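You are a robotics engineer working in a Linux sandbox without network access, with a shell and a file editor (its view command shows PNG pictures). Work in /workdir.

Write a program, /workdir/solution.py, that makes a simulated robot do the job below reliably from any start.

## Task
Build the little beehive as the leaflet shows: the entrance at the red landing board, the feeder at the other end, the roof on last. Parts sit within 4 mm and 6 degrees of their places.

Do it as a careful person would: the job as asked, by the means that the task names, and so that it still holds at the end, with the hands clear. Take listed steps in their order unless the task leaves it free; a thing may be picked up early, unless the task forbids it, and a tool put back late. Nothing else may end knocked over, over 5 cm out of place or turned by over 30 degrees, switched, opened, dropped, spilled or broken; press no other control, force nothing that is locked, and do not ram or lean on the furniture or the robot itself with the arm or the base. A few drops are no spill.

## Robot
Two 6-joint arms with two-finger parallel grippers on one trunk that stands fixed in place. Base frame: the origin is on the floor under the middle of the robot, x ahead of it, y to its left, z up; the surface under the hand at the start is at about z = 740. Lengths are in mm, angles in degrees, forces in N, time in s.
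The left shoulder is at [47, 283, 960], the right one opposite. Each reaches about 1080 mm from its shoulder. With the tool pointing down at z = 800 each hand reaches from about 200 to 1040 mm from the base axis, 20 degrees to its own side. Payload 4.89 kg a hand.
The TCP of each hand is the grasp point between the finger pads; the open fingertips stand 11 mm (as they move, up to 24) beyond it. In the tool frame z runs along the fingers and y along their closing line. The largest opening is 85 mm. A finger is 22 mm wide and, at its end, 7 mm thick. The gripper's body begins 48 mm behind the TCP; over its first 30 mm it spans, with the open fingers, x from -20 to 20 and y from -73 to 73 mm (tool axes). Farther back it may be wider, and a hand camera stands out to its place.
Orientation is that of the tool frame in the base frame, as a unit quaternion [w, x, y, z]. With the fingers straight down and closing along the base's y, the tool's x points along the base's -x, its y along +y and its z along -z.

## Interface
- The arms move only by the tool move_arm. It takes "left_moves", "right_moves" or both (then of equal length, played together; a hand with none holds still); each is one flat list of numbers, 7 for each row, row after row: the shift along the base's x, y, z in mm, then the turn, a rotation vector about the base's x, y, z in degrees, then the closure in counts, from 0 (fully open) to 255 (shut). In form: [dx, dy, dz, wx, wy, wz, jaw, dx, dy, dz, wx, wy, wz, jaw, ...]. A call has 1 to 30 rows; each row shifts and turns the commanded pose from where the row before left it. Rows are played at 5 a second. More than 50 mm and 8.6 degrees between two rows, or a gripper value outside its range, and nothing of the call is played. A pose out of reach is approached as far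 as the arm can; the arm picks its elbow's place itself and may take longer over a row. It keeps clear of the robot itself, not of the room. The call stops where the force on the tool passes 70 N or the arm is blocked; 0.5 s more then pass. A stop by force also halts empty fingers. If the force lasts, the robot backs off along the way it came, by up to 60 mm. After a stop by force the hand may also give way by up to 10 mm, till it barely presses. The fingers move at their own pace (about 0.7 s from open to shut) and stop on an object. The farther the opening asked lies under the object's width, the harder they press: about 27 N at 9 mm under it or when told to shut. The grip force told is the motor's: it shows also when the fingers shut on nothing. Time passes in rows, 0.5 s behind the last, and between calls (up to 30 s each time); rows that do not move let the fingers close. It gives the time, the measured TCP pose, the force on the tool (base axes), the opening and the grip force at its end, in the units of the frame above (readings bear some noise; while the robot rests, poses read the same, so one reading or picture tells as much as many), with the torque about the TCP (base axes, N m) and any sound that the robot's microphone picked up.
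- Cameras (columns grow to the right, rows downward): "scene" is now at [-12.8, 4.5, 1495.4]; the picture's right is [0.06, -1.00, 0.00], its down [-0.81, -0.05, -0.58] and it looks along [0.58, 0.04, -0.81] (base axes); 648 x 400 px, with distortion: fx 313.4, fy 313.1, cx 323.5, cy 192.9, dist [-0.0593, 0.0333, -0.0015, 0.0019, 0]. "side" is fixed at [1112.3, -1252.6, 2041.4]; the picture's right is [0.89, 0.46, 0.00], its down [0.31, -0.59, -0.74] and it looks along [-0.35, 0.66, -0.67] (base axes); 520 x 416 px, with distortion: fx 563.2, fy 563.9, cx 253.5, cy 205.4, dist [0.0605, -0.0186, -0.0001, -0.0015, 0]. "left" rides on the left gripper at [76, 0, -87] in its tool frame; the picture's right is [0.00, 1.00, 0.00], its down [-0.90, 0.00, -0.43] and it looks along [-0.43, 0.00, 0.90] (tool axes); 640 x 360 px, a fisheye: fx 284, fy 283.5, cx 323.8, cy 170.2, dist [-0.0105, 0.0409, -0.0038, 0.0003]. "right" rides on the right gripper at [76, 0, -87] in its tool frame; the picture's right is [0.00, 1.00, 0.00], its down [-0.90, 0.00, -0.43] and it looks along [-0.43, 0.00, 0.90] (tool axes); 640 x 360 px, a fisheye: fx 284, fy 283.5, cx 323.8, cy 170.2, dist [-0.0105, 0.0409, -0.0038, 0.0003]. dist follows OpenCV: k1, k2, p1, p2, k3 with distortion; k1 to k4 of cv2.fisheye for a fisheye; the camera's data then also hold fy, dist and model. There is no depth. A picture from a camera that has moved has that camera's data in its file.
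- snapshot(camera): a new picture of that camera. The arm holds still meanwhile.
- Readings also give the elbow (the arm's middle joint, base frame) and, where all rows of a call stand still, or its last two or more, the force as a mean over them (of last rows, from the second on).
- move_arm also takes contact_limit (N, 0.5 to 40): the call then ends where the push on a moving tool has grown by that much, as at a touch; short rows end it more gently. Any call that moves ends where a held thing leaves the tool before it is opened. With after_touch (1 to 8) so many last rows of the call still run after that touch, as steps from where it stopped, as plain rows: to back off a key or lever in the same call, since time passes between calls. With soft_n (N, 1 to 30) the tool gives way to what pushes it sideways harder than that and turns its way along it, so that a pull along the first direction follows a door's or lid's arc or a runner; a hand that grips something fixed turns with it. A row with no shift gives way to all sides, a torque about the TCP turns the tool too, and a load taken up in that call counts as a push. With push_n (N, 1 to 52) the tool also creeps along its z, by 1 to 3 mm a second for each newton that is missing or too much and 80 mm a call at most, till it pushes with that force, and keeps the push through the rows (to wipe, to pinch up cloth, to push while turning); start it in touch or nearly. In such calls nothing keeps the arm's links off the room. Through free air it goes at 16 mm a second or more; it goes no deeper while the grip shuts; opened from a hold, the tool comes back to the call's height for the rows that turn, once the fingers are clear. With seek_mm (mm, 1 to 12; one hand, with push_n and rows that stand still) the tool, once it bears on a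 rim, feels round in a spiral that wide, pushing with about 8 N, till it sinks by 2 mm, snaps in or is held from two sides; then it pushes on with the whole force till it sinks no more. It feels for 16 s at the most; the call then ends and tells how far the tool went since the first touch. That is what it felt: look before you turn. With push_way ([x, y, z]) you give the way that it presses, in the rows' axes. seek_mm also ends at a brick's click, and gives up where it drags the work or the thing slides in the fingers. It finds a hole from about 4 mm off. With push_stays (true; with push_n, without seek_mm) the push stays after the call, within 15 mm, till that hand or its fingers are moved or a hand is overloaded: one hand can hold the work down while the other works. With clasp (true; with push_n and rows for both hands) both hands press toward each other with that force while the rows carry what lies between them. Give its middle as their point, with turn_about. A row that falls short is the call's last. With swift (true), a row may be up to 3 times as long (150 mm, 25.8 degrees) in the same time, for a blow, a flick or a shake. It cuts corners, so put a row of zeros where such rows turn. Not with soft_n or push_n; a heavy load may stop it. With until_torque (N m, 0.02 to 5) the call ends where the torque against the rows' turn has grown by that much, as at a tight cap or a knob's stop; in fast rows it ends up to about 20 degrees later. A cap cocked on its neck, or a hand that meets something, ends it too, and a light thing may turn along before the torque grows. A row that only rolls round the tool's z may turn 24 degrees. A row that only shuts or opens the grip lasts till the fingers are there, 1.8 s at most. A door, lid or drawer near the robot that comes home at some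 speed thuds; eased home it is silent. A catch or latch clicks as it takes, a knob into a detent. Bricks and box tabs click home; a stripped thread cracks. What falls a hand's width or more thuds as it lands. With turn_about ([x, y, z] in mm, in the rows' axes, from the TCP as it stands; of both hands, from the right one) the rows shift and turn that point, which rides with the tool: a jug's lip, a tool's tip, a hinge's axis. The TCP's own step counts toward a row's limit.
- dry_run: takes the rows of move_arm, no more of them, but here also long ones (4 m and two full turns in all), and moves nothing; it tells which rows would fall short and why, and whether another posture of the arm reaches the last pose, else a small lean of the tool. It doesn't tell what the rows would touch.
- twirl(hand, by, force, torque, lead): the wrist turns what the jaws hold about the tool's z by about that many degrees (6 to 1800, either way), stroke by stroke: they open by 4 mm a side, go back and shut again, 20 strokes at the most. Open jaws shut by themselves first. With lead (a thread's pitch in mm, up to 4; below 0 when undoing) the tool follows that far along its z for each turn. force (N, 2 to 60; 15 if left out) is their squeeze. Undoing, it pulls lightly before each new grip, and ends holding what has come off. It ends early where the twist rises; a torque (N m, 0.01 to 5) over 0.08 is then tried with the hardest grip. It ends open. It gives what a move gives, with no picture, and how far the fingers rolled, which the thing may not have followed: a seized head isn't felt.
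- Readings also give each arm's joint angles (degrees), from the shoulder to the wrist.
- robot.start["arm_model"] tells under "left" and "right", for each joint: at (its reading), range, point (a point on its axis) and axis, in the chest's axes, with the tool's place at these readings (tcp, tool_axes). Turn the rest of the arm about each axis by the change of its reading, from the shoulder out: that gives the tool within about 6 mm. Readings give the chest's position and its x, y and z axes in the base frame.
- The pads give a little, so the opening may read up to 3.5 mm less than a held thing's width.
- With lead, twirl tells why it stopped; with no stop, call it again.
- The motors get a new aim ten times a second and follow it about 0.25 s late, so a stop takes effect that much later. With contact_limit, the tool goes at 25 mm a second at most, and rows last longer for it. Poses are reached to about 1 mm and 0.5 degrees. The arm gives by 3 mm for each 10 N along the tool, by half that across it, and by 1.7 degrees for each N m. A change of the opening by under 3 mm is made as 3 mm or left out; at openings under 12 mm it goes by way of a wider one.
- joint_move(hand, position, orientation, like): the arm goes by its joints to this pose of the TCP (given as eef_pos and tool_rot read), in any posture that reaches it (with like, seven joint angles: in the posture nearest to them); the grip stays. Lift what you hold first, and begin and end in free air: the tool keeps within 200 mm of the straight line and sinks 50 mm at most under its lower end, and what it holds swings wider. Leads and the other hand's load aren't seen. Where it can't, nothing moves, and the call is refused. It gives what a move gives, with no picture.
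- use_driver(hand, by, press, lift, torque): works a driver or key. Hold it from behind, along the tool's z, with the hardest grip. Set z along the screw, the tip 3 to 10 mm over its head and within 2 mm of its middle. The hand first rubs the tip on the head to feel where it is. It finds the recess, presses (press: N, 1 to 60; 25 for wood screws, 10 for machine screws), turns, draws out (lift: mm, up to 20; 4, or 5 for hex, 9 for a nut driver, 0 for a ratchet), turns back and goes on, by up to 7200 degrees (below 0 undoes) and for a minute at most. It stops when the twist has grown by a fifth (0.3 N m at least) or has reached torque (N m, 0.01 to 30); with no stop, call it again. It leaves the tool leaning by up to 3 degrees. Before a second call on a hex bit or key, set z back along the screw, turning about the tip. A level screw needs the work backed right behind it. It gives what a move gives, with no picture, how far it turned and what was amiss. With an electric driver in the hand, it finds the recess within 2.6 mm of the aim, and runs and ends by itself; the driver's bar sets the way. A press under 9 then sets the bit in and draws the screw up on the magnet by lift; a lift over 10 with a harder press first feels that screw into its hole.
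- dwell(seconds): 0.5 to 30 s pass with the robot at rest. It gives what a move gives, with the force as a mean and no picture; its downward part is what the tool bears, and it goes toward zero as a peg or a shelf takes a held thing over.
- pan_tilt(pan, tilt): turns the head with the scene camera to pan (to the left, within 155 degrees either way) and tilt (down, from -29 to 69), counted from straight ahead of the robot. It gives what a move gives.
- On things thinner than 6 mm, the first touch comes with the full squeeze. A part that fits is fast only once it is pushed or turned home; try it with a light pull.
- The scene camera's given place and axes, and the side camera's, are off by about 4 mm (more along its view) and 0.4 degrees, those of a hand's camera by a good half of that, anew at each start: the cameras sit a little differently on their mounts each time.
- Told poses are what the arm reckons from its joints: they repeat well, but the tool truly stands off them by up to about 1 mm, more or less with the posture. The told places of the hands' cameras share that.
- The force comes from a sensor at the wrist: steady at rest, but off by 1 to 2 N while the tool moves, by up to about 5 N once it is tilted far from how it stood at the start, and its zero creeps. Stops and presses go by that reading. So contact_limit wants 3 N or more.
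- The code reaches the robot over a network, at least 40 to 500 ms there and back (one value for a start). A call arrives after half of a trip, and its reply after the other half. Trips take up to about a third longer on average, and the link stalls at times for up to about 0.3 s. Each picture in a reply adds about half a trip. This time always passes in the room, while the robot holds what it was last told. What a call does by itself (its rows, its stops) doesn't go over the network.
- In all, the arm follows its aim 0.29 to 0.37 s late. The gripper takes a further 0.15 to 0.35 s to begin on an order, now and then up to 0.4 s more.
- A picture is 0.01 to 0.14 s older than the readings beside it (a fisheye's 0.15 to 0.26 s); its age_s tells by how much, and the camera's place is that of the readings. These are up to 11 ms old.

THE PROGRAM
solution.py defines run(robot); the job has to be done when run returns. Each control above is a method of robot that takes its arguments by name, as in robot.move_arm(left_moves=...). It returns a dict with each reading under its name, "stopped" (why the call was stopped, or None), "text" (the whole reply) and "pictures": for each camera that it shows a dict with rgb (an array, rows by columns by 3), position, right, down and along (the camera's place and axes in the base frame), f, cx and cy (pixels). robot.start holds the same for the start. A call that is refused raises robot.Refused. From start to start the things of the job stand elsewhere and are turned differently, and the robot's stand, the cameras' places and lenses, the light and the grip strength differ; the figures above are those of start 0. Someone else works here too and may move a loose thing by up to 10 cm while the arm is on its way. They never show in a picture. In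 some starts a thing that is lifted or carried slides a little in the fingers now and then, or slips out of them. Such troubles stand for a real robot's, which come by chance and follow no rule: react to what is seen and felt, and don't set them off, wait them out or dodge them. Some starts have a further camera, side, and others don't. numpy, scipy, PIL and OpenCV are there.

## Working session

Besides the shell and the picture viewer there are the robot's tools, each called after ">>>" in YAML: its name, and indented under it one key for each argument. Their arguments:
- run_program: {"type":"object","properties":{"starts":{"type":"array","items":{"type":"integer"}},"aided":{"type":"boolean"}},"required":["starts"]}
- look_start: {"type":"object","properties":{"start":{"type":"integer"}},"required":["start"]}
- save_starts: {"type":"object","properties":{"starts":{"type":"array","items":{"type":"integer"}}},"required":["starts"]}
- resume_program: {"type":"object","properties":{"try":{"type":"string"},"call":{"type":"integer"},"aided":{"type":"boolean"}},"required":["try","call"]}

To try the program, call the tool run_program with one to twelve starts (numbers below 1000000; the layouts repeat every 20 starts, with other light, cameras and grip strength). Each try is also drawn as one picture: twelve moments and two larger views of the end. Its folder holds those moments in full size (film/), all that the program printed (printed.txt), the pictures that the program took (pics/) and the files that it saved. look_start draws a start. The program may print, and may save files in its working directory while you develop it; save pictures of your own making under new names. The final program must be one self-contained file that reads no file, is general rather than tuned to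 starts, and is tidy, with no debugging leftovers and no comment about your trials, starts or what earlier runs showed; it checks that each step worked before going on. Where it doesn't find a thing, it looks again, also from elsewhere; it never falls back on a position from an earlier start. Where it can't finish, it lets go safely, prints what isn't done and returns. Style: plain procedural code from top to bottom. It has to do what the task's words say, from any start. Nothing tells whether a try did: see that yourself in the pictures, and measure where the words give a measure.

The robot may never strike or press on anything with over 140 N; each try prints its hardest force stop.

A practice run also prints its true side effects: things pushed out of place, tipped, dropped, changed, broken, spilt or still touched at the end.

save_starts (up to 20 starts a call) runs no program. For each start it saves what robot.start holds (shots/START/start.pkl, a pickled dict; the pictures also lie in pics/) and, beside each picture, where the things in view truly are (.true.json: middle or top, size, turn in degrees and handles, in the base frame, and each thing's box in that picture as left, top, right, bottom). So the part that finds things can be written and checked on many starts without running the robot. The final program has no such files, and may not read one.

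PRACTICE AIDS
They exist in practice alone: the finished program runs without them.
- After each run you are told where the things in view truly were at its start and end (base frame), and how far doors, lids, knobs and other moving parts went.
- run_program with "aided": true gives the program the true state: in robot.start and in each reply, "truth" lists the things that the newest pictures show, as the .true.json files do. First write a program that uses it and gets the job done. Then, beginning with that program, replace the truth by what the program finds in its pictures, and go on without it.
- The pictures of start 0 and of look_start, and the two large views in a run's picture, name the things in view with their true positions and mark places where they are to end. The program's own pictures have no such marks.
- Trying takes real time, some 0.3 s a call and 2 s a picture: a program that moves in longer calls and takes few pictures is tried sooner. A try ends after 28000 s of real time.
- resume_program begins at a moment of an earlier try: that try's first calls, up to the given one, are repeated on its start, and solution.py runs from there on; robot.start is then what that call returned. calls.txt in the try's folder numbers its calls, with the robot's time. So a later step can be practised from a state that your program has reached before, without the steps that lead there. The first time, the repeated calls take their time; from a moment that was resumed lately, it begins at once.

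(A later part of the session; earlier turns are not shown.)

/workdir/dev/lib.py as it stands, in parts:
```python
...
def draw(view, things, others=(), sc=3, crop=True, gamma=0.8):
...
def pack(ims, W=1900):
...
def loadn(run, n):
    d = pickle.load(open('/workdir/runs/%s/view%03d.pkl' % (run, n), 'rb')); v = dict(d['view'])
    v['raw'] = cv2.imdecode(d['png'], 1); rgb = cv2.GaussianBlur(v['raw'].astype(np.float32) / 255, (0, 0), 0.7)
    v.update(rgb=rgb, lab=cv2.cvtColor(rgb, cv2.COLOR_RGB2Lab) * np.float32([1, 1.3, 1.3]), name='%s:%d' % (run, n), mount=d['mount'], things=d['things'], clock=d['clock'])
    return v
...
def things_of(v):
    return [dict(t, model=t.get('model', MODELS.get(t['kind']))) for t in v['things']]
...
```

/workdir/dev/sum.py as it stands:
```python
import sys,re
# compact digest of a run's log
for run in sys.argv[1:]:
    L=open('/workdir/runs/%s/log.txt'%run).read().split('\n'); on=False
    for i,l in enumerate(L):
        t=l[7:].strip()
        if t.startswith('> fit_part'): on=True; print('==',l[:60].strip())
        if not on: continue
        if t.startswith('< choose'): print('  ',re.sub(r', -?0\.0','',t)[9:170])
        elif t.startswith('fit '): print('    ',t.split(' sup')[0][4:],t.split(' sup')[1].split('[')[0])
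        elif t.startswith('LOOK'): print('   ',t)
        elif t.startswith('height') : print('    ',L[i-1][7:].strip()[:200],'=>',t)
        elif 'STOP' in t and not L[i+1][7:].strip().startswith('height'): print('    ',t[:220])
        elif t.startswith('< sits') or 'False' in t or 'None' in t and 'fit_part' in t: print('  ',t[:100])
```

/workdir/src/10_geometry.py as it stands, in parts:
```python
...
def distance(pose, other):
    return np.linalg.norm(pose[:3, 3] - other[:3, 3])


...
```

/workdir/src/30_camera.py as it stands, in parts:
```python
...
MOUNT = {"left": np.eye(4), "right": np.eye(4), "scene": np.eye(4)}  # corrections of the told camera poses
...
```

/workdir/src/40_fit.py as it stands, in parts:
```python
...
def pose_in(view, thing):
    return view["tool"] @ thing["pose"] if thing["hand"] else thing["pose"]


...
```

```bash
cd /workdir; n=$(grep -n 'fit_part (crown' runs/011_start9/log.txt | cut -d: -f1); tail -n +$n runs/011_start9/log.txt | cut -c1-200 | head -150
```

```text
 784.8  > fit_part (crown board, [0.0, 0.0, 110.0, 0.0, 0.0, 0.0])
 784.8   > choose 
 784.8   < choose (right, crown board[531.2, -381.7, 737.9, 0.0, 0.0, -90.7]m0.52, grip[52.0, -0.0, 34.4, -180.0, 0.0, -90.0], [0.0, 0.0, 110.0, 0.0, 0.0, 0.0])
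 784.8   > take (right, crown board[531.2, -381.7, 737.9, 0.0, 0.0, -90.7]m0.52, grip[52.0, -0.0, 34.4, -180.0, 0.0, -90.0])
 789.8    . 331 r 19  [529.9, -433.8, 817.2] err [-0.6, -0.1, -0.1] [-0.0, -0.3, 0.2] F [-0.1, -0.3, 0.0] [0.06, 0.02, 0.0] w 84.7 0.0 
 789.8    LOOK 83 right
 789.8    fit crown board  d [-0.53, 0.12, 0.27, -0.01, -0.0, -0.04] sup 0.61 n 356 [531.3, -381.2, 738.2, 0.0, 0.0, -90.7]
 792.3    . 333 r 4  [529.9, -433.8, 817.3] err [0.0, 0.0, 0.1] [0.0, 0.1, 0.0] F [0.0, -0.2, 0.2] [0.05, 0.01, 0.0] w 27.6 0.0 
 793.6    . 334 r 3  [531.2, -433.2, 790.8] err [0.5, -0.0, 0.2] [-0.1, 0.4, -0.3] F [-0.2, -0.4, 0.2] [0.07, -0.01, -0.01] w 27.6 0.0 
 796.2    . 335 r 9 cl6 [530.4, -433.0, 772.6] err [-0.3, 0.2, 0.0] [-0.0, -0.1, 0.1] F [-0.1, -0.5, 0.2] [0.08, 0.0, 0.02] w 27.6 0.0 
 798.1    . 336 r 4  [530.4, -433.0, 772.7] err [0.0, 0.0, 0.1] [-0.0, -0.1, 0.0] F [-0.4, -0.3, 0.3] [0.08, -0.09, 0.06] w 14.0 27.0 
 800.0    . 337 r 6  [530.4, -433.5, 797.3] err [0.0, -0.5, -0.4] [0.1, 0.2, 0.0] F [0.0, 0.0, -2.9] [-0.13, -0.01, -0.02] w 14.0 27.0 
 800.0   < take True crown board[-0.3, 52.0, 34.4, -180.0, 0.0, -90.0]m0.61
 800.0   > deliver (crown board[-0.3, 52.0, 34.4, -180.0, 0.0, -90.0]m0.61, floor[635.0, 11.2, 762.7, -0.1, -0.1, -90.0], [0.0, 0.0, 110.0, 0.0, 0.0, 0.0])
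 800.0    > lower (crown board[-0.3, 52.0, 34.4, -180.0, 0.0, -90.0]m0.61, floor[635.0, 11.2, 762.7, -0.1, -0.1, -90.0], [0.0, 0.0, 110.0, 0.0, 0.0, 0.0])
 804.4     . 338 r 18  [635.1, -40.8, 941.2] err [0.2, -0.1, 0.1] [0.1, 0.1, -0.1] F [-0.2, -0.9, -2.8] [0.0, -0.05, -0.01] w 14.0 27.0 
 806.5     . 339 r 7 cl8 [635.1, -40.7, 928.0] err [0.2, -0.0, -0.1] [0.1, 0.1, -0.1] F [-0.3, -0.7, -2.3] [0.0, -0.03, 0.01] w 14.0 27.0 
 806.5     > sight (crown board[-0.3, 52.0, 34.4, -180.0, 0.0, -90.0]m0.61, floor[635.0, 11.2, 762.7, -0.1, -0.1, -90.0])
 806.5      LOOK 84 right
 806.5      fit crown board right d [0.24, 0.53, 0.21, 0.08, 0.18, 0.01] sup 0.58 n 255 [0.0, 52.5, 34.7, 179.8, 0.1, -90.0]
 806.5      fit crown board right d [0.25, 0.61, 0.23, 0.09, 0.22, 0.0] sup 0.58 n 260 [0.1, 52.6, 34.7, 179.8, 0.1, -90.0]
 806.5      fit crown board right d [0.24, 0.64, 0.21, 0.11, 0.2, -0.0] sup 0.59 n 260 [0.0, 52.6, 34.7, 179.8, 0.1, -90.0]
 806.5      fit floor  d [-0.0, 0.0, 0.0, 0.0, -0.0, -0.0] sup 0.00 n 1 [635.0, 11.2, 762.7, -0.1, -0.1, -90.0]
 806.5     < sight True
 808.9     . 341 r 6 cl8 [635.3, -41.1, 921.0] err [0.3, 0.1, 0.7] [-0.2, -0.2, -0.1] F [0.0, -0.5, -2.1] [-0.03, 0.02, 0.03] w 14.0 27.0 
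 813.0     . 342 r 17 cl10 [634.8, -41.4, 906.6] err [-0.2, -0.2, 2.3] [0.2, -0.1, 0.4] F [0.9, -0.1, 2.2] [0.03, 0.19, 0.02] w 14.0 27.0 
 813.0     height -0.55
 813.0    < lower True
 813.0    > let_go (crown board[0.0, 52.5, 34.7, 179.8, 0.1, -90.0]m0.61)
 815.4     . 343 r 4  [634.6, -41.5, 906.7] err [-0.2, -0.1, 0.1] [0.0, -0.1, -0.0] F [0.1, -0.4, 0.1] [0.06, 0.05, 0.01] w 18.5 0.0 
 817.5     . 344 r 7  [634.6, -41.4, 949.5] err [0.3, 0.3, -2.2] [-0.0, 0.0, -0.0] F [-0.1, -0.2, -0.5] [0.02, 0.0, -0.02] w 18.5 0.0 
 820.2     . 345 r 4  [634.6, -41.4, 949.5] err [0.0, 0.0, 0.0] [-0.0, 0.0, -0.0] F [0.0, -0.2, -0.6] [0.03, 0.03, -0.02] w 85.0 0.0 
 820.2    < let_go None
 820.2    > sits (right, crown board[634.5, 11.2, 872.1, 0.1, 0.2, -89.6]m0.61, floor[635.0, 11.2, 762.7, -0.1, -0.1, -90.0])
 820.2     LOOK 85 right
 820.2     fit floor  d [0.01, -0.69, 0.0, 0.0, 0.0, 0.24] sup 0.50 n 64 [634.3, 11.2, 762.7, -0.1, -0.1, -89.8]
 820.2     fit crown board  d [0.11, -0.26, -0.85, -0.02, 0.07, 0.11] sup 0.56 n 355 [634.1, 11.2, 871.8, -0.1, 0.0, -89.6]
 820.2    < sits True crown board[634.1, 11.2, 871.8, -0.1, 0.0, -89.6]m0.56
 820.2   < deliver True
 820.2  < fit_part True
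 820.2  > fit_part (cork, [0.0, 0.0, 109.5, 0.0, 0.0, 0.0])
 820.2   > choose 
 820.2   < choose (right, cork[486.0, -200.2, 738.4, -0.2, 0.0, 80.0]m0.56, grip[0.0, 0.0, 34.4, 180.0, 0.0, 90.0], [0.0, 0.0, 109.5, 0.0, 0.0, 180.0])
 820.2   > take (right, cork[486.0, -200.2, 738.4, -0.2, 0.0, 80.0]m0.56, grip[0.0, 0.0, 34.4, 180.0, 0.0, 90.0])
 824.7    . 347 r 15  [486.4, -199.9, 817.5] err [0.6, 0.2, -0.4] [0.1, -0.1, 0.1] F [0.1, 0.0, 0.3] [0.01, 0.03, 0.02] w 85.0 0.0 
 824.7    LOOK 86 right
 824.7    fit cork  d [0.29, -0.31, -0.09, 0.0, -0.0, 0.0] sup 0.60 n 65 [486.4, -200.0, 738.3, -0.2, 0.0, 80.0]
 827.0    . 349 r 4  [486.4, -200.0, 817.6] err [0.0, -0.1, 0.1] [-0.0, -0.0, 0.0] F [0.5, 0.0, 0.3] [0.01, 0.1, 0.02] w 50.0 0.0 
 828.3    . 350 r 3  [485.6, -200.0, 787.4] err [-0.6, -0.1, -0.4] [-0.4, 0.4, -0.4] F [-0.1, 0.0, 0.1] [0.04, 0.01, -0.01] w 50.0 0.0 
 830.6    . 351 r 8 cl6 [486.2, -199.7, 773.0] err [-0.1, 0.2, 0.2] [0.1, -0.1, 0.1] F [0.0, -0.1, 0.7] [0.05, 0.03, 0.0] w 50.0 0.0 
 832.6    . 352 r 4  [486.1, -199.7, 773.0] err [-0.1, 0.0, 0.0] [-0.0, -0.0, 0.0] F [-0.2, -0.3, 0.8] [0.08, 0.0, 0.0] w 37.1 27.0 
 834.5    . 353 r 6  [486.9, -199.7, 798.0] err [0.8, 0.0, 0.0] [-0.0, -0.0, 0.0] F [0.0, -0.1, -0.8] [0.09, 0.02, -0.01] w 37.1 27.0 
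 834.5   < take True cork[-0.1, 0.0, 34.7, 180.0, 0.0, 90.0]m0.60
 834.5   > deliver (cork[-0.1, 0.0, 34.7, 180.0, 0.0, 90.0]m0.60, floor[634.3, 11.2, 762.7, -0.1, -0.1, -89.8], [0.0, 0.0, 109.5, 0.0, 0.0, 180.0])
 834.5    > lower (cork[-0.1, 0.0, 34.7, 180.0, 0.0, 90.0]m0.60, floor[634.3, 11.2, 762.7, -0.1, -0.1, -89.8], [0.0, 0.0, 109.5, 0.0, 0.0, 180.0])
 838.7     . 354 r 17  [634.7, 11.0, 953.6] err [0.4, -0.4, 0.3] [0.2, 0.2, -0.0] F [-0.1, -0.5, 0.0] [0.09, 0.02, 0.0] w 37.1 26.0 
 838.7     > sight (cork[-0.1, 0.0, 34.7, 180.0, 0.0, 90.0]m0.60, floor[634.3, 11.2, 762.7, -0.1, -0.1, -89.8])
 838.7      LOOK 87 right
 838.7      fit cork right d [0.16, 0.13, 0.12, 0.0, 0.02, -0.0] sup 0.29 n 51 [0.0, 0.1, 34.8, -180.0, -0.0, 90.0]
 838.7      fit cork right d [0.1, 0.2, 0.27, -0.0, 0.34, -0.0] sup 0.32 n 52 [0.1, 0.2, 34.9, -179.7, 0.0, 90.0]
 838.7      fit cork right d [-1.08, 0.41, 3.41, -0.03, -8.24, -0.01] sup 0.33 n 51 [-3.7, 0.4, 37.9, 171.8, 0.0, 90.0]
 838.7      fit floor  d [0.36, -0.07, -0.27, -0.0, 0.0, 0.16] sup 0.54 n 347 [634.2, 10.8, 762.4, -0.1, -0.1, -89.6]
 838.7     < sight True
 841.6     . 356 r 8 cl8 [633.6, 10.9, 927.1] err [-0.8, 0.1, -0.1] [0.2, -0.4, 0.3] F [0.1, -0.4, 0.2] [0.06, 0.01, 0.01] w 37.1 27.0 
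 841.6     > sight (cork[0.0, 0.1, 34.8, -180.0, -0.0, 90.0]m0.60, floor[634.2, 10.8, 762.4, -0.1, -0.1, -89.6])
 841.6      LOOK 88 right
 841.6      fit cork right d [-0.02, 0.12, -0.02, 0.01, 0.02, 0.0] sup 0.28 n 52 [0.0, 0.3, 34.8, -180.0, -0.0, 90.0]
 841.6      fit cork right d [-0.8, 0.24, 1.96, 0.04, 1.67, 0.0] sup 0.33 n 54 [-0.2, 0.4, 36.7, -178.3, -0.0, 90.0]
 841.6      fit cork right d [-1.11, 0.3, 2.55, 0.09, 1.61, 0.0] sup 0.34 n 54 [-0.6, 0.4, 37.3, -178.4, -0.1, 90.0]
 841.6      fit floor  d [-0.32, -0.12, -0.24, 0.0, 0.0, -0.01] sup 0.57 n 320 [634.1, 11.1, 762.2, -0.0, -0.1, -89.6]
 841.6     < sight True
 844.3     . 358 r 7 cl8 [634.6, 10.8, 918.2] err [0.4, -0.2, -0.7] [-0.4, 0.2, -0.0] F [-0.2, -0.1, 0.2] [0.01, -0.02, 0.02] w 37.1 27.0 
 848.0     . 359 r 15 cl10 [634.6, 11.0, 908.5] err [0.4, -0.0, 5.1] [0.2, -0.2, -0.0] F [-0.7, -1.0, 8.6] [0.06, 0.04, 0.03] w 37.1 27.0 
 848.0     height 2.08
 849.8     . 360 r 5  [634.2, 10.9, 928.0] err [-0.4, -0.1, -4.9] [-0.1, 0.1, -0.0] F [0.2, 0.1, -3.4] [0.0, 0.06, 0.0] w 37.1 27.0 
 851.3     . 361 r 4 cl8 [634.4, 11.0, 927.3] err [0.1, -0.0, 0.4] [0.0, -0.1, -0.0] F [0.1, -0.1, -3.3] [0.03, 0.04, 0.01] w 37.1 27.0 
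 851.3     > sight (cork[0.0, 0.3, 34.8, -180.0, -0.0, 90.0]m0.60, floor[634.1, 11.1, 762.2, -0.0, -0.1, -89.6])
 851.3      LOOK 89 right
 851.3      fit cork right d [-0.09, 0.07, -0.03, 0.01, 0.0, 0.0] sup 0.24 n 52 [-0.1, 0.3, 34.7, -180.0, -0.0, 90.0]
 851.3      fit cork right d [-0.94, 0.17, 1.91, 0.03, 0.74, 0.0] sup 0.30 n 52 [-0.7, 0.4, 36.7, -179.2, -0.0, 90.0]
 851.3      fit cork right d [-1.51, 0.19, 2.8, 0.01, 0.24, 0.0] sup 0.31 n 52 [-1.4, 0.4, 37.6, -179.7, -0.0, 90.0]
 851.3      fit floor  d [-1.08, -1.11, 0.0, 0.0, -0.0, 0.05] sup 0.16 n 274 [633.0, 12.2, 762.2, -0.0, -0.1, -89.6]
 851.3     < sight True
 853.8     . 363 r 7 cl8 [633.5, 12.2, 919.0] err [0.5, 0.2, 0.1] [0.0, -0.1, -0.1] F [0.0, -0.1, -2.5] [0.03, 0.01, 0.0] w 37.1 27.0 
 857.9     . 364 r 17 cl10 [632.7, 12.3, 909.0] err [-0.3, 0.3, 5.6] [0.2, 0.2, -0.2] F [0.6, 0.1, -1.4] [0.05, -0.07, -0.01] w 37.1 27.0 STOP row 17 (right hand):  row's li
 857.9     height 2.61
 859.6     . 365 r 5  [632.5, 12.1, 932.6] err [-0.2, -0.2, -0.3] [-0.1, 0.1, 0.1] F [-0.2, -0.2, -3.3] [0.05, 0.01, -0.01] w 37.1 27.0 
 861.1     . 366 r 4 cl8 [632.6, 12.2, 926.8] err [-0.4, 0.2, -0.1] [0.2, -0.2, 0.4] F [0.1, 0.2, -2.5] [0.01, 0.04, 0.01] w 37.1 27.0 
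 861.1     > sight (cork[-0.1, 0.3, 34.7, -180.0, -0.0, 90.0]m0.60, floor[633.0, 12.2, 762.2, -0.0, -0.1, -89.6])
 861.1      LOOK 90 right
 861.1      fit cork right d [0.0, 0.06, 0.04, 0.0, 0.01, -0.0] sup 0.25 n 52 [-0.0, 0.4, 34.8, -179.9, -0.0, 90.0]
 861.1      fit cork right d [-0.84, 0.14, 1.96, -0.01, 0.65, 0.0] sup 0.31 n 52 [-0.7, 0.5, 36.7, -179.3, -0.0, 90.0]
 861.1      fit cork right d [-1.1, 0.17, 2.41, -0.02, 0.57, -0.0] sup 0.33 n 53 [-1.0, 0.5, 37.1, -179.4, 0.0, 90.0]
 861.1      fit floor  d [1.44, -1.55, 0.01, 0.0, -0.0, 0.27] sup 0.17 n 278 [631.4, 10.7, 762.2, -0.0, -0.1, -89.3]
 861.1     < sight True
 863.7     . 368 r 7 cl8 [633.2, 10.5, 919.1] err [0.2, -0.0, 0.1] [-0.3, 0.1, -0.2] F [-0.1, -0.2, -2.4] [0.04, 0.02, 0.0] w 37.1 27.0 
 867.6     . 369 r 17 cl10 [633.6, 10.6, 908.7] err [0.6, 0.1, 5.2] [0.3, 0.0, 0.1] F [0.3, -0.1, -2.4] [0.07, 0.01, 0.01] w 37.1 27.0 STOP row 17 (right hand):  row's li
 867.6     height 2.25
 869.3     . 370 r 5  [633.4, 10.3, 932.4] err [-0.2, -0.3, -0.5] [-0.0, 0.1, 0.0] F [0.0, -0.1, -3.1] [0.06, 0.03, 0.0] w 37.1 27.0 
 870.9     . 371 r 4 cl8 [631.2, 10.2, 927.7] err [-0.3, -0.3, 0.7] [-0.3, 0.0, 0.1] F [-0.2, 0.0, -2.6] [0.05, -0.02, -0.02] w 37.1 27.0 
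 870.9     > sight (cork[-0.0, 0.4, 34.8, -179.9, -0.0, 90.0]m0.60, floor[631.4, 10.7, 762.2, -0.0, -0.1, -89.3])
 870.9      LOOK 91 right
 870.9      fit cork right d [-0.04, 0.04, 0.02, 0.0, -0.0, 0.0] sup 0.24 n 52 [-0.1, 0.4, 34.8, -179.9, -0.0, 90.0]
 870.9      fit cork right d [-0.98, 0.11, 2.06, -0.02, 0.37, 0.0] sup 0.31 n 52 [-0.9, 0.5, 36.8, -179.6, -0.0, 90.0]
 870.9      fit cork right d [-1.56, 0.11, 2.92, -0.05, -0.15, 0.0] sup 0.31 n 52 [-1.6, 0.5, 37.7, 179.9, 0.0, 90.0]
 870.9      fit floor  d [-2.11, -1.4, -0.08, 0.0, 0.0, -0.49] sup 0.19 n 275 [630.0, 12.8, 762.1, -0.0, -0.1, -89.8]
 870.9     < sight True
 873.4     . 373 r 7 cl8 [628.8, 13.1, 918.6] err [0.3, 0.5, -0.3] [0.3, -0.4, 0.1] F [0.0, -0.2, -2.0] [0.06, 0.0, 0.01] w 37.1 28.0 
 875.4     . 374 r 15 cl10 [629.0, 13.0, 917.6] err [0.5, 0.5, 14.2] [0.4, -0.1, -0.3] F [0.2, -0.5, -2.4] [0.11, 0.07, 0.03] w 37.1 27.0 STOP row 7 (right hand):  row's lin
 875.4     height 11.21
 876.9     . 375 r 4  [628.7, 12.9, 932.9] err [-0.3, -0.1, 0.0] [-0.6, 0.0, -0.0] F [-0.1, -0.1, -3.4] [0.04, 0.0, 0.01] w 37.1 27.0 
 878.5     . 376 r 4 cl8 [629.9, 12.9, 926.8] err [-0.1, 0.3, -0.1] [0.1, 0.4, 0.1] F [0.2, 0.1, -2.4] [0.03, 0.05, 0.01] w 37.1 27.0 
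 878.5     > sight (cork[-0.1, 0.4, 34.8, -179.9, -0.0, 90.0]m0.60, floor[630.0, 12.8, 762.1, -0.0, -0.1, -89.8])
 878.5      LOOK 92 right
 878.5      fit cork right d [-0.01, 0.06, 0.05, -0.0, 0.01, -0.0] sup 0.26 n 52 [-0.1, 0.5, 34.9, -179.9, -0.0, 90.0]
 878.5      fit cork right d [-0.79, 0.06, 1.87, -0.01, 0.64, 0.0] sup 0.31 n 52 [-0.7, 0.5, 36.7, -179.3, -0.0, 90.0]
 878.5      fit cork right d [-1.2, 0.02, 2.52, 0.01, 0.29, -0.0] sup 0.32 n 52 [-1.2, 0.4, 37.3, -179.6, -0.0, 90.0]
 878.5      fit floor  d [-1.34, -1.47, 0.03, 0.0, 0.0, -0.26] sup 0.17 n 274 [628.5, 14.2, 762.1, -0.0, -0.1, -90.0]
 878.5     < sight True
 881.0     . 378 r 7 cl8 [627.9, 14.7, 919.1] err [-0.6, -0.6, 0.1] [0.3, -0.1, -0.2] F [-0.1, -0.4, -2.2] [0.07, 0.01, 0.01] w 37.1 27.0 
 883.3     . 379 r 16 cl10 [628.8, 15.4, 916.7] err [0.3, 0.1, 13.2] [-0.3, -0.2, -0.2] F [-0.5, -0.1, -2.1] [0.04, -0.05, 0.0] w 37.1 27.0 STOP row 8 (right hand):  row's lin
 883.3     height 10.22
 884.8     . 380 r 4  [628.8, 15.4, 933.5] err [0.0, 0.0, 0.5] [0.0, 0.1, -0.0] F [0.1, 0.0, -3.3] [0.01, 0.04, 0.01] w 37.1 27.0 
 886.4     . 381 r 4 cl8 [628.3, 14.2, 926.6] err [-0.2, 0.3, -0.4] [0.0, 0.0, 0.3] F [0.0, -0.1, -2.2] [0.05, 0.01, 0.0] w 37.1 26.0 
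 886.4     > sight (cork[-0.1, 0.5, 34.9, -179.9, -0.0, 90.0]m0.60, floor[628.5, 14.2, 762.1, -0.0, -0.1, -90.0])
 886.4      LOOK 93 right
 886.4      fit cork right d [-0.0, 0.03, 0.06, -0.0, 0.01, -0.0] sup 0.26 n 54 [-0.1, 0.5, 34.9, -179.9, -0.0, 90.0]
 886.4      fit cork right d [-0.75, 0.04, 1.77, -0.0, 0.67, 0.0] sup 0.33 n 52 [-0.6, 0.5, 36.6, -179.3, -0.0, 90.0]
 886.4      fit cork right d [-1.07, 0.03, 2.31, -0.03, 0.55, 0.0] sup 0.33 n 52 [-1.0, 0.5, 37.2, -179.4, 0.0, 90.0]
 886.4      fit floor  d [2.95, -1.62, -0.09, 0.0, -0.0, 0.06] sup 0.19 n 277 [626.9, 11.2, 762.0, -0.0, -0.1, -90.0]
 886.4     < sight True
 888.9     . 383 r 7 cl8 [627.0, 9.1, 918.9] err [0.1, -0.3, -0.1] [0.2, 0.0, 0.2] F [-0.1, 0.1, -2.3] [0.02, -0.02, 0.01] w 37.1 27.0 
 891.1     . 384 r 15 cl10 [626.9, 9.2, 916.6] err [0.0, -0.2, 13.1] [0.0, -0.2, -0.1] F [0.0, -0.4, -2.0] [0.06, -0.01, 0.0] w 37.1 26.0 STOP row 8 (right hand):  row's lin
 891.1     height 10.15
 892.6     . 385 r 4  [627.1, 9.3, 932.9] err [0.2, 0.1, -0.1] [0.0, 0.0, 0.0] F [0.0, -0.5, -3.0] [0.07, 0.02, -0.02] w 37.1 27.0 
 894.2     . 386 r 4 cl8 [626.2, 10.1, 927.1] err [-0.7, -0.8, 0.1] [0.0, 0.4, -0.1] F [0.3, -0.3, -2.4] [0.07, 0.05, 0.0] w 37.1 27.0 
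 894.2     > sight (cork[-0.1, 0.5, 34.9, -179.9, -0.0, 90.0]m0.60, floor[626.9, 11.2, 762.0, -0.0, -0.1, -90.0])
 894.2      LOOK 94 right
 894.2      fit cork right d [-0.02, 0.03, 0.04, -0.01, 0.02, 0.0] sup 0.25 n 54 [-0.1, 0.5, 35.0, -179.9, -0.0, 90.0]
 894.2      fit cork right d [-0.71, 0.0, 1.64, 0.02, 0.67, 0.0] sup 0.30 n 52 [-0.6, 0.5, 36.5, -179.3, -0.0, 90.0]
 894.2      fit cork right d [-1.14, -0.02, 2.35, 0.03, 0.42, 0.0] sup 0.31 n 52 [-1.1, 0.5, 37.3, -179.5, -0.0, 90.0]
 894.2      fit floor  d [-3.06, -2.35, -0.01, 0.0, -0.0, -0.04] sup 0.21 n 278 [624.6, 14.3, 762.0, -0.0, -0.1, -90.0]
 894.2     < sight True
 896.7     . 388 r 7 cl8 [627.8, 14.6, 919.1] err [0.3, 0.7, 0.1] [0.0, -0.1, -0.1] F [-0.1, -0.6, -2.3] [0.12, 0.0, 0.02] w 37.1 27.0 
 899.0     . 389 r 16 cl10 [628.3, 14.3, 916.6] err [0.8, 0.4, 13.1] [0.2, -0.2, -0.1] F [0.1, -0.4, -2.1] [0.11, 0.01, 0.0] w 37.1 27.0 STOP row 9 (right hand):  row's lin
 899.0     height 10.12
 900.5     . 390 r 4  [627.5, 13.4, 933.2] err [-0.8, -0.9, 0.2] [-0.1, 0.0, -0.0] F [0.2, 0.1, -3.0] [0.01, 0.04, 0.02] w 37.1 27.0 
 902.1     . 391 r 4 cl8 [624.1, 14.5, 926.7] err [-0.4, 0.6, -0.3] [-0.4, -0.2, 0.4] F [0.0, -0.3, -2.6] [0.08, 0.01, -0.01] w 37.1 26.0 
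 902.1     > sight (cork[-0.1, 0.5, 35.0, -179.9, -0.0, 90.0]m0.60, floor[624.6, 14.3, 762.0, -0.0, -0.1, -90.0])
 902.1      LOOK 95 right
```

```bash
cd /workdir; for s in 1 12; do python dev/sum.py 011_start$s | awk '/fit_part \(frame/{on=1} /fit_part \(crown/{on=0} on' | grep -v '2, 0.3, 2\|floor' | cut -c1-170 | awk '/frame right/{c++; if(c%3!=0 && c%3!=1) next} {print}' | head -62; done; grep -h -o '"name": "cork bung"[^}]*' shots/*/pics/*.true.json | head -3;  grep -h -o '"name": "[a-z ]*roof[^}]*' shots/*/pics/*.true.json | head -3
```

```text
== 608.4  > fit_part (frame, [90.0, 0.0, 17.5, 0.0, 0.0, 90.0]
   (right, frame[601.8, -310.3, 753.0, 0.1, -0.1, 0.1]m0.65, grip[-0.0, 105.9, 180.0, 180.0], [90.0, 17.5, 90.0])
    LOOK 59 right
     frame  d [-0.1, -0.2, 0.07, 0.0, 0.0, -0.11]  0.77 n 70 
    LOOK 60 right
     frame right d [0.14, 0.22, 0.04, 0.01, -0.07, 0.08]  0.68 n 41 
     frame right d [0.09, 0.35, 0.1, 0.12, -0.99, -0.05]  0.72 n 44 
    LOOK 61 right
     frame right d [-0.03, 0.03, -0.05, 0.0, -0.02, -0.03]  0.73 n 41 
     frame right d [-0.1, 0.16, -2.02, 0.05, -1.68, -0.2]  0.79 n 38 
     . 251 r 10 cl10 [535.5, -129.9, 893.8] err [0.0, 0.4, 1.7] [0.1, -0.6, -0.1] F [0.3, 1.8, 3.0] [0.06, -0.1, 0.04] w 15.9 28.0 => height 7.20
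    LOOK 62 right
     frame  d [0.12, 0.29, 0.56, -0.08, 0.25, 0.09]  0.79 n 72 
   < sits True frame[535.4, -129.7, 781.6, -0.1, 0.2, 0.1]m0.79
== 647.9  > fit_part (frame, [-54.0, 0.0, 17.5, 0.0, 0.0, 90.0
   (right, frame[601.6, -455.5, 752.6, 0.2, -0.1, 179.8]m0.62, grip[0.0, 105.9, 180.0], [-54.0, 17.5, -90.0])
    LOOK 63 right
     frame  d [0.14, -0.63, 0.22, 0.0, 0.02, 0.14]  0.75 n 70 
    LOOK 64 right
     frame right d [-0.11, 0.22, -0.02, 0.01, -0.05, 0.11]  0.70 n 41 
     frame right d [3.96, 0.28, -0.28, 0.09, -0.4, 0.06]  0.75 n 43 
    LOOK 65 right
     frame right d [-0.05, 0.08, -0.06, 0.0, -0.01, -0.03]  0.74 n 41 
     frame right d [3.01, 0.19, -1.29, 0.06, -0.71, -0.15]  0.79 n 43 
     . 268 r 10 cl10 [535.0, 14.2, 892.1] err [0.1, -0.3, -0.2] [-0.0, 0.1, 0.4] F [0.0, -0.1, 0.5] [0.01, -0.01, 0.02] w 15.9 29.0 => height 5.34
    LOOK 66 right
     frame  d [-0.1, 0.11, 0.55, -0.03, -0.28, 0.34]  0.79 n 72 
   < sits True frame[535.1, 14.3, 781.5, -0.0, -0.3, -179.6]m0.79
== 685.8  > fit_part (frame, [-18.0, 0.0, 17.5, 0.0, 0.0, 90.0
   (right, frame[601.6, -419.0, 752.9, -0.1, 0.1, -0.2]m0.66, grip[-0.0, 98.4, 180.0, 180.0], [-18.0, 17.5, 90.0])
    LOOK 67 right
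     frame  d [-0.17, 0.32, 0.14, -0.0, -0.01, 0.12]  0.78 n 70 
    LOOK 68 right
     frame right d [-0.14, 0.27, -0.05, 0.02, -0.01, 0.13]  0.69 n 37 
     frame right d [3.2, 0.31, -0.67, 0.18, -0.5, 0.09]  0.78 n 38 
    LOOK 69 right
     frame right d [0.33, 0.02, -0.03, 0.0, 0.01, -0.01]  0.76 n 38 
     frame right d [0.41, 0.05, -0.4, 0.03, 0.17, -0.05]  0.77 n 38 
     . 285 r 15 cl10 [540.0, -21.5, 879.5] err [0.8, 0.5, 3.8] [0.2, -0.2, -0.0] F [-0.6, -1.6, 9.8] [-0.02, -0.08, -0.01] w 15.6 28.0 => height 0.79
    LOOK 70 right
     frame  d [-0.08, 0.48, 3.02, -0.18, -0.77, 0.01]  0.80 n 71 
   < sits True frame[535.8, -21.3, 784.0, -0.2, -0.8, 0.0]m0.80
== 725.1  > fit_part (frame, [18.0, 0.0, 17.5, 0.0, 0.0, 90.0]
   (right, frame[601.6, -382.6, 753.0, 179.9]m0.68, grip[0.0, 98.4, 180.0], [18.0, 17.5, -90.0])
    LOOK 71 right
     frame  d [0.08, -0.1, 0.15, 0.0, 0.01, 0.04]  0.77 n 70 
    LOOK 72 right
     frame right d [-0.09, 0.26, -0.02, 0.02, -0.05, 0.13]  0.73 n 37 
     frame right d [3.16, 0.32, -0.36, 0.19, -0.33, 0.07]  0.79 n 38 
    LOOK 73 right
     frame right d [0.0, 0.04, -0.03, 0.0, -0.06, -0.04]  0.72 n 37 
     frame right d [3.17, 0.1, -0.49, 0.06, -0.37, -0.12]  0.78 n 38 
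     . 302 r 16 cl10 [536.8, -57.6, 879.4] err [0.8, 0.2, 3.1] [-0.0, -0.0, -0.4] F [-0.3, 0.2, 2.1] [-0.01, -0.04, 0.03] w 15.6 28.0 STOP row 16 (right hand):  row's li 
    LOOK 74 right
     frame  d [1.4, -0.23, 1.57, 0.09, 0.58, -0.35]  0.82 n 71 
   < sits True frame[534.4, -57.4, 782.7, 0.1, 0.6, 179.7]m0.82
== 764.3  > fit_part (frame, [54.0, 0.0, 17.5, 0.0, 0.0, 90.0]
   (right, frame[601.9, -346.9, 752.7, 0.1, 180.0]m0.68, grip[0.0, 98.4, 180.0], [54.0, 17.5, -90.0])
    LOOK 75 right
     frame  d [0.05, -0.36, 0.13, 0.0, 0.0, -0.0]  0.79 n 64 
    LOOK 76 right
     frame right d [0.23, 0.29, -0.07, 0.02, -0.03, 0.14]  0.68 n 37 
== 648.0  > fit_part (frame, [90.0, 0.0, 17.5, 0.0, 0.0, 90.0]
   (right, frame[502.4, -261.0, 753.3]m0.56, grip[-0.0, 105.9, 180.0, 180.0], [90.0, 17.5, 90.0])
    LOOK 65 right
     frame  d [0.18, -0.26, 0.01, 0.0, 0.02, -0.08]  0.60 n 64 
    LOOK 66 right
     frame right d [-0.36, 0.18, -0.03, 0.01, 0.02, 0.05]  0.61 n 42 
     frame right d [-0.52, 0.3, -1.27, 0.11, -1.31, -0.08]  0.63 n 43 
    LOOK 67 right
     frame right d [-0.11, -0.0, -0.08, 0.0, 0.01, -0.04]  0.64 n 42 
     frame right d [-0.13, 0.15, -2.75, 0.05, -1.44, -0.23]  0.69 n 42 
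     . 270 r 10 cl10 [436.4, -79.5, 893.8] err [0.9, 0.4, 1.9] [-0.4, -0.1, -0.3] F [-0.8, 2.4, 3.2] [-0.12, -0.17, 0.04] w 16.1 27.0 => height 7.42
    LOOK 68 right
     frame  d [0.17, 0.75, 0.7, -0.29, 0.43, -0.26]  0.70 n 72 
   < sits True frame[435.8, -79.4, 781.6, -0.3, 0.4, -0.1]m0.70
== 684.3  > fit_part (frame, [-54.0, 0.0, 17.5, 0.0, 0.0, 90.0
   (right, frame[502.9, -405.9, 751.9, 0.2, 179.8]m0.52, grip[0.0, 105.9, 180.0], [-54.0, 17.5, -90.0])
    LOOK 69 right
     frame  d [0.02, -0.64, 0.25, 0.0, 0.01, 0.15]  0.61 n 64 
    LOOK 70 right
     frame right d [-0.16, 0.21, -0.06, 0.01, 0.02, -0.0]  0.69 n 42 
     frame right d [2.79, 0.3, -0.98, 0.09, -0.21, -0.08]  0.73 n 43 
    LOOK 71 right
     frame right d [-0.05, 0.05, -0.1, 0.0, 0.01, 0.03]  0.65 n 42 
     frame right d [0.0, 0.18, -2.59, 0.05, -1.08, -0.09]  0.71 n 43 
     . 287 r 10 cl10 [436.1, 65.6, 893.3] err [0.1, -0.2, 0.5] [0.1, -0.3, 0.1] F [-1.2, -0.4, 1.6] [-0.04, -0.26, -0.01] w 16.1 27.0 => height 6.05
    LOOK 72 right
     frame  d [0.13, -0.11, 0.47, 0.04, -0.45, -0.34]  0.69 n 71 
   < sits True frame[435.3, 65.6, 781.5, 0.0, -0.5, 179.8]m0.69
== 722.0  > fit_part (frame, [-18.0, 0.0, 17.5, 0.0, 0.0, 90.0
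   (right, frame[502.7, -369.6, 752.7, -0.2, -0.1, -0.1]m0.54, grip[-0.0, 98.4, 180.0, 180.0], [-18.0, 17.5, 90.0])
    LOOK 73 right
     frame  d [0.3, 0.41, 0.14, -0.0, 0.0, 0.0]  0.64 n 64 
    LOOK 74 right
     frame right d [-0.07, 0.19, -0.06, 0.02, 0.01, 0.05]  0.62 n 40 
     frame right d [2.98, 0.32, -0.77, 0.2, 0.0, -0.09]  0.68 n 42 
    LOOK 75 right
     frame right d [-0.05, 0.05, -0.07, 0.0, 0.01, -0.04]  0.65 n 40 
     frame right d [-0.15, 0.26, -2.55, 0.16, -1.66, -0.28]  0.71 n 40 
     . 304 r 16 cl10 [437.0, 29.7, 879.0] err [0.7, 0.1, 3.1] [0.2, -0.3, 0.1] F [-1.2, -0.2, 5.2] [-0.09, -0.24, 0.01] w 15.6 27.0 => height 0.06
    LOOK 76 right
     frame  d [-1.6, 0.11, 1.3, -0.06, -0.26, 0.05]  0.74 n 71 
   < sits True frame[434.6, 29.6, 782.5, -0.1, -0.2, 0.2]m0.74
== 761.6  > fit_part (frame, [18.0, 0.0, 17.5, 0.0, 0.0, 90.0]
   (right, frame[502.3, -332.6, 753.6, -0.1, -0.1, -0.1]m0.56, grip[-0.0, 98.4, 180.0, 180.0], [18.0, 17.5, 90.0])
    LOOK 77 right
     frame  d [0.09, -0.64, -0.01, 0.0, 0.03, 0.1]  0.61 n 64 
    LOOK 78 right
     frame right d [-0.31, 0.2, 0.0, 0.02, 0.0, 0.07]  0.64 n 40 
     frame right d [3.22, 0.24, 0.39, 0.15, 0.03, 0.02]  0.69 n 42 
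    LOOK 79 right
     frame right d [-0.09, 0.07, -0.0, 0.01, -0.04, -0.05]  0.69 n 40 
     frame right d [-0.27, 0.21, -1.3, 0.13, -1.65, -0.24]  0.73 n 40 
     . 321 r 17 cl10 [436.1, -6.3, 879.5] err [0.0, 0.5, 3.3] [-0.0, 0.2, 0.1] F [-1.3, -0.9, 7.5] [0.02, -0.01, 0.04] w 15.6 27.0 => height 0.33
    LOOK 80 right
     frame  d [-0.41, 0.09, 0.5, -0.05, 0.43, 0.08]  0.71 n 71 
   < sits True frame[435.3, -6.6, 781.7, -0.1, 0.5, 0.3]m0.71
== 801.2  > fit_part (frame, [54.0, 0.0, 17.5, 0.0, 0.0, 90.0]
   (right, frame[502.4, -297.9, 752.9, -0.2, -0.1]m0.55, grip[-0.0, 98.4, 180.0, 180.0], [54.0, 17.5, 90.0])
    LOOK 81 right
     frame  d [0.31, 0.67, 0.09, -0.0, 0.01, -0.02]  0.66 n 64 
    LOOK 82 right
     frame right d [-0.22, 0.2, -0.04, 0.02, 0.03, 0.01]  0.63 n 40 
```

```bash
cd /workdir; python - <<'E'
exec(open('/workdir/dev/lib.py').read())
ims=[]
for n in (67,68,69,70):
    v=loadn('011_start1',n); MOUNT.update(v['mount']); th=things_of(v)
    fr=[t for t in th if t['kind']=='frame' and (t['hand'] or n in(67,70))]
    fr=sorted(fr,key=lambda t:distance(pose_in(v,t),v['tool']))[:1]
    a=draw(v,fr,th,sc=3,crop=False); ims.append(a[:,720:1200])
cv2.imwrite('v/a.png',pack(ims,1940))
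E
```

```text
(no output)
```

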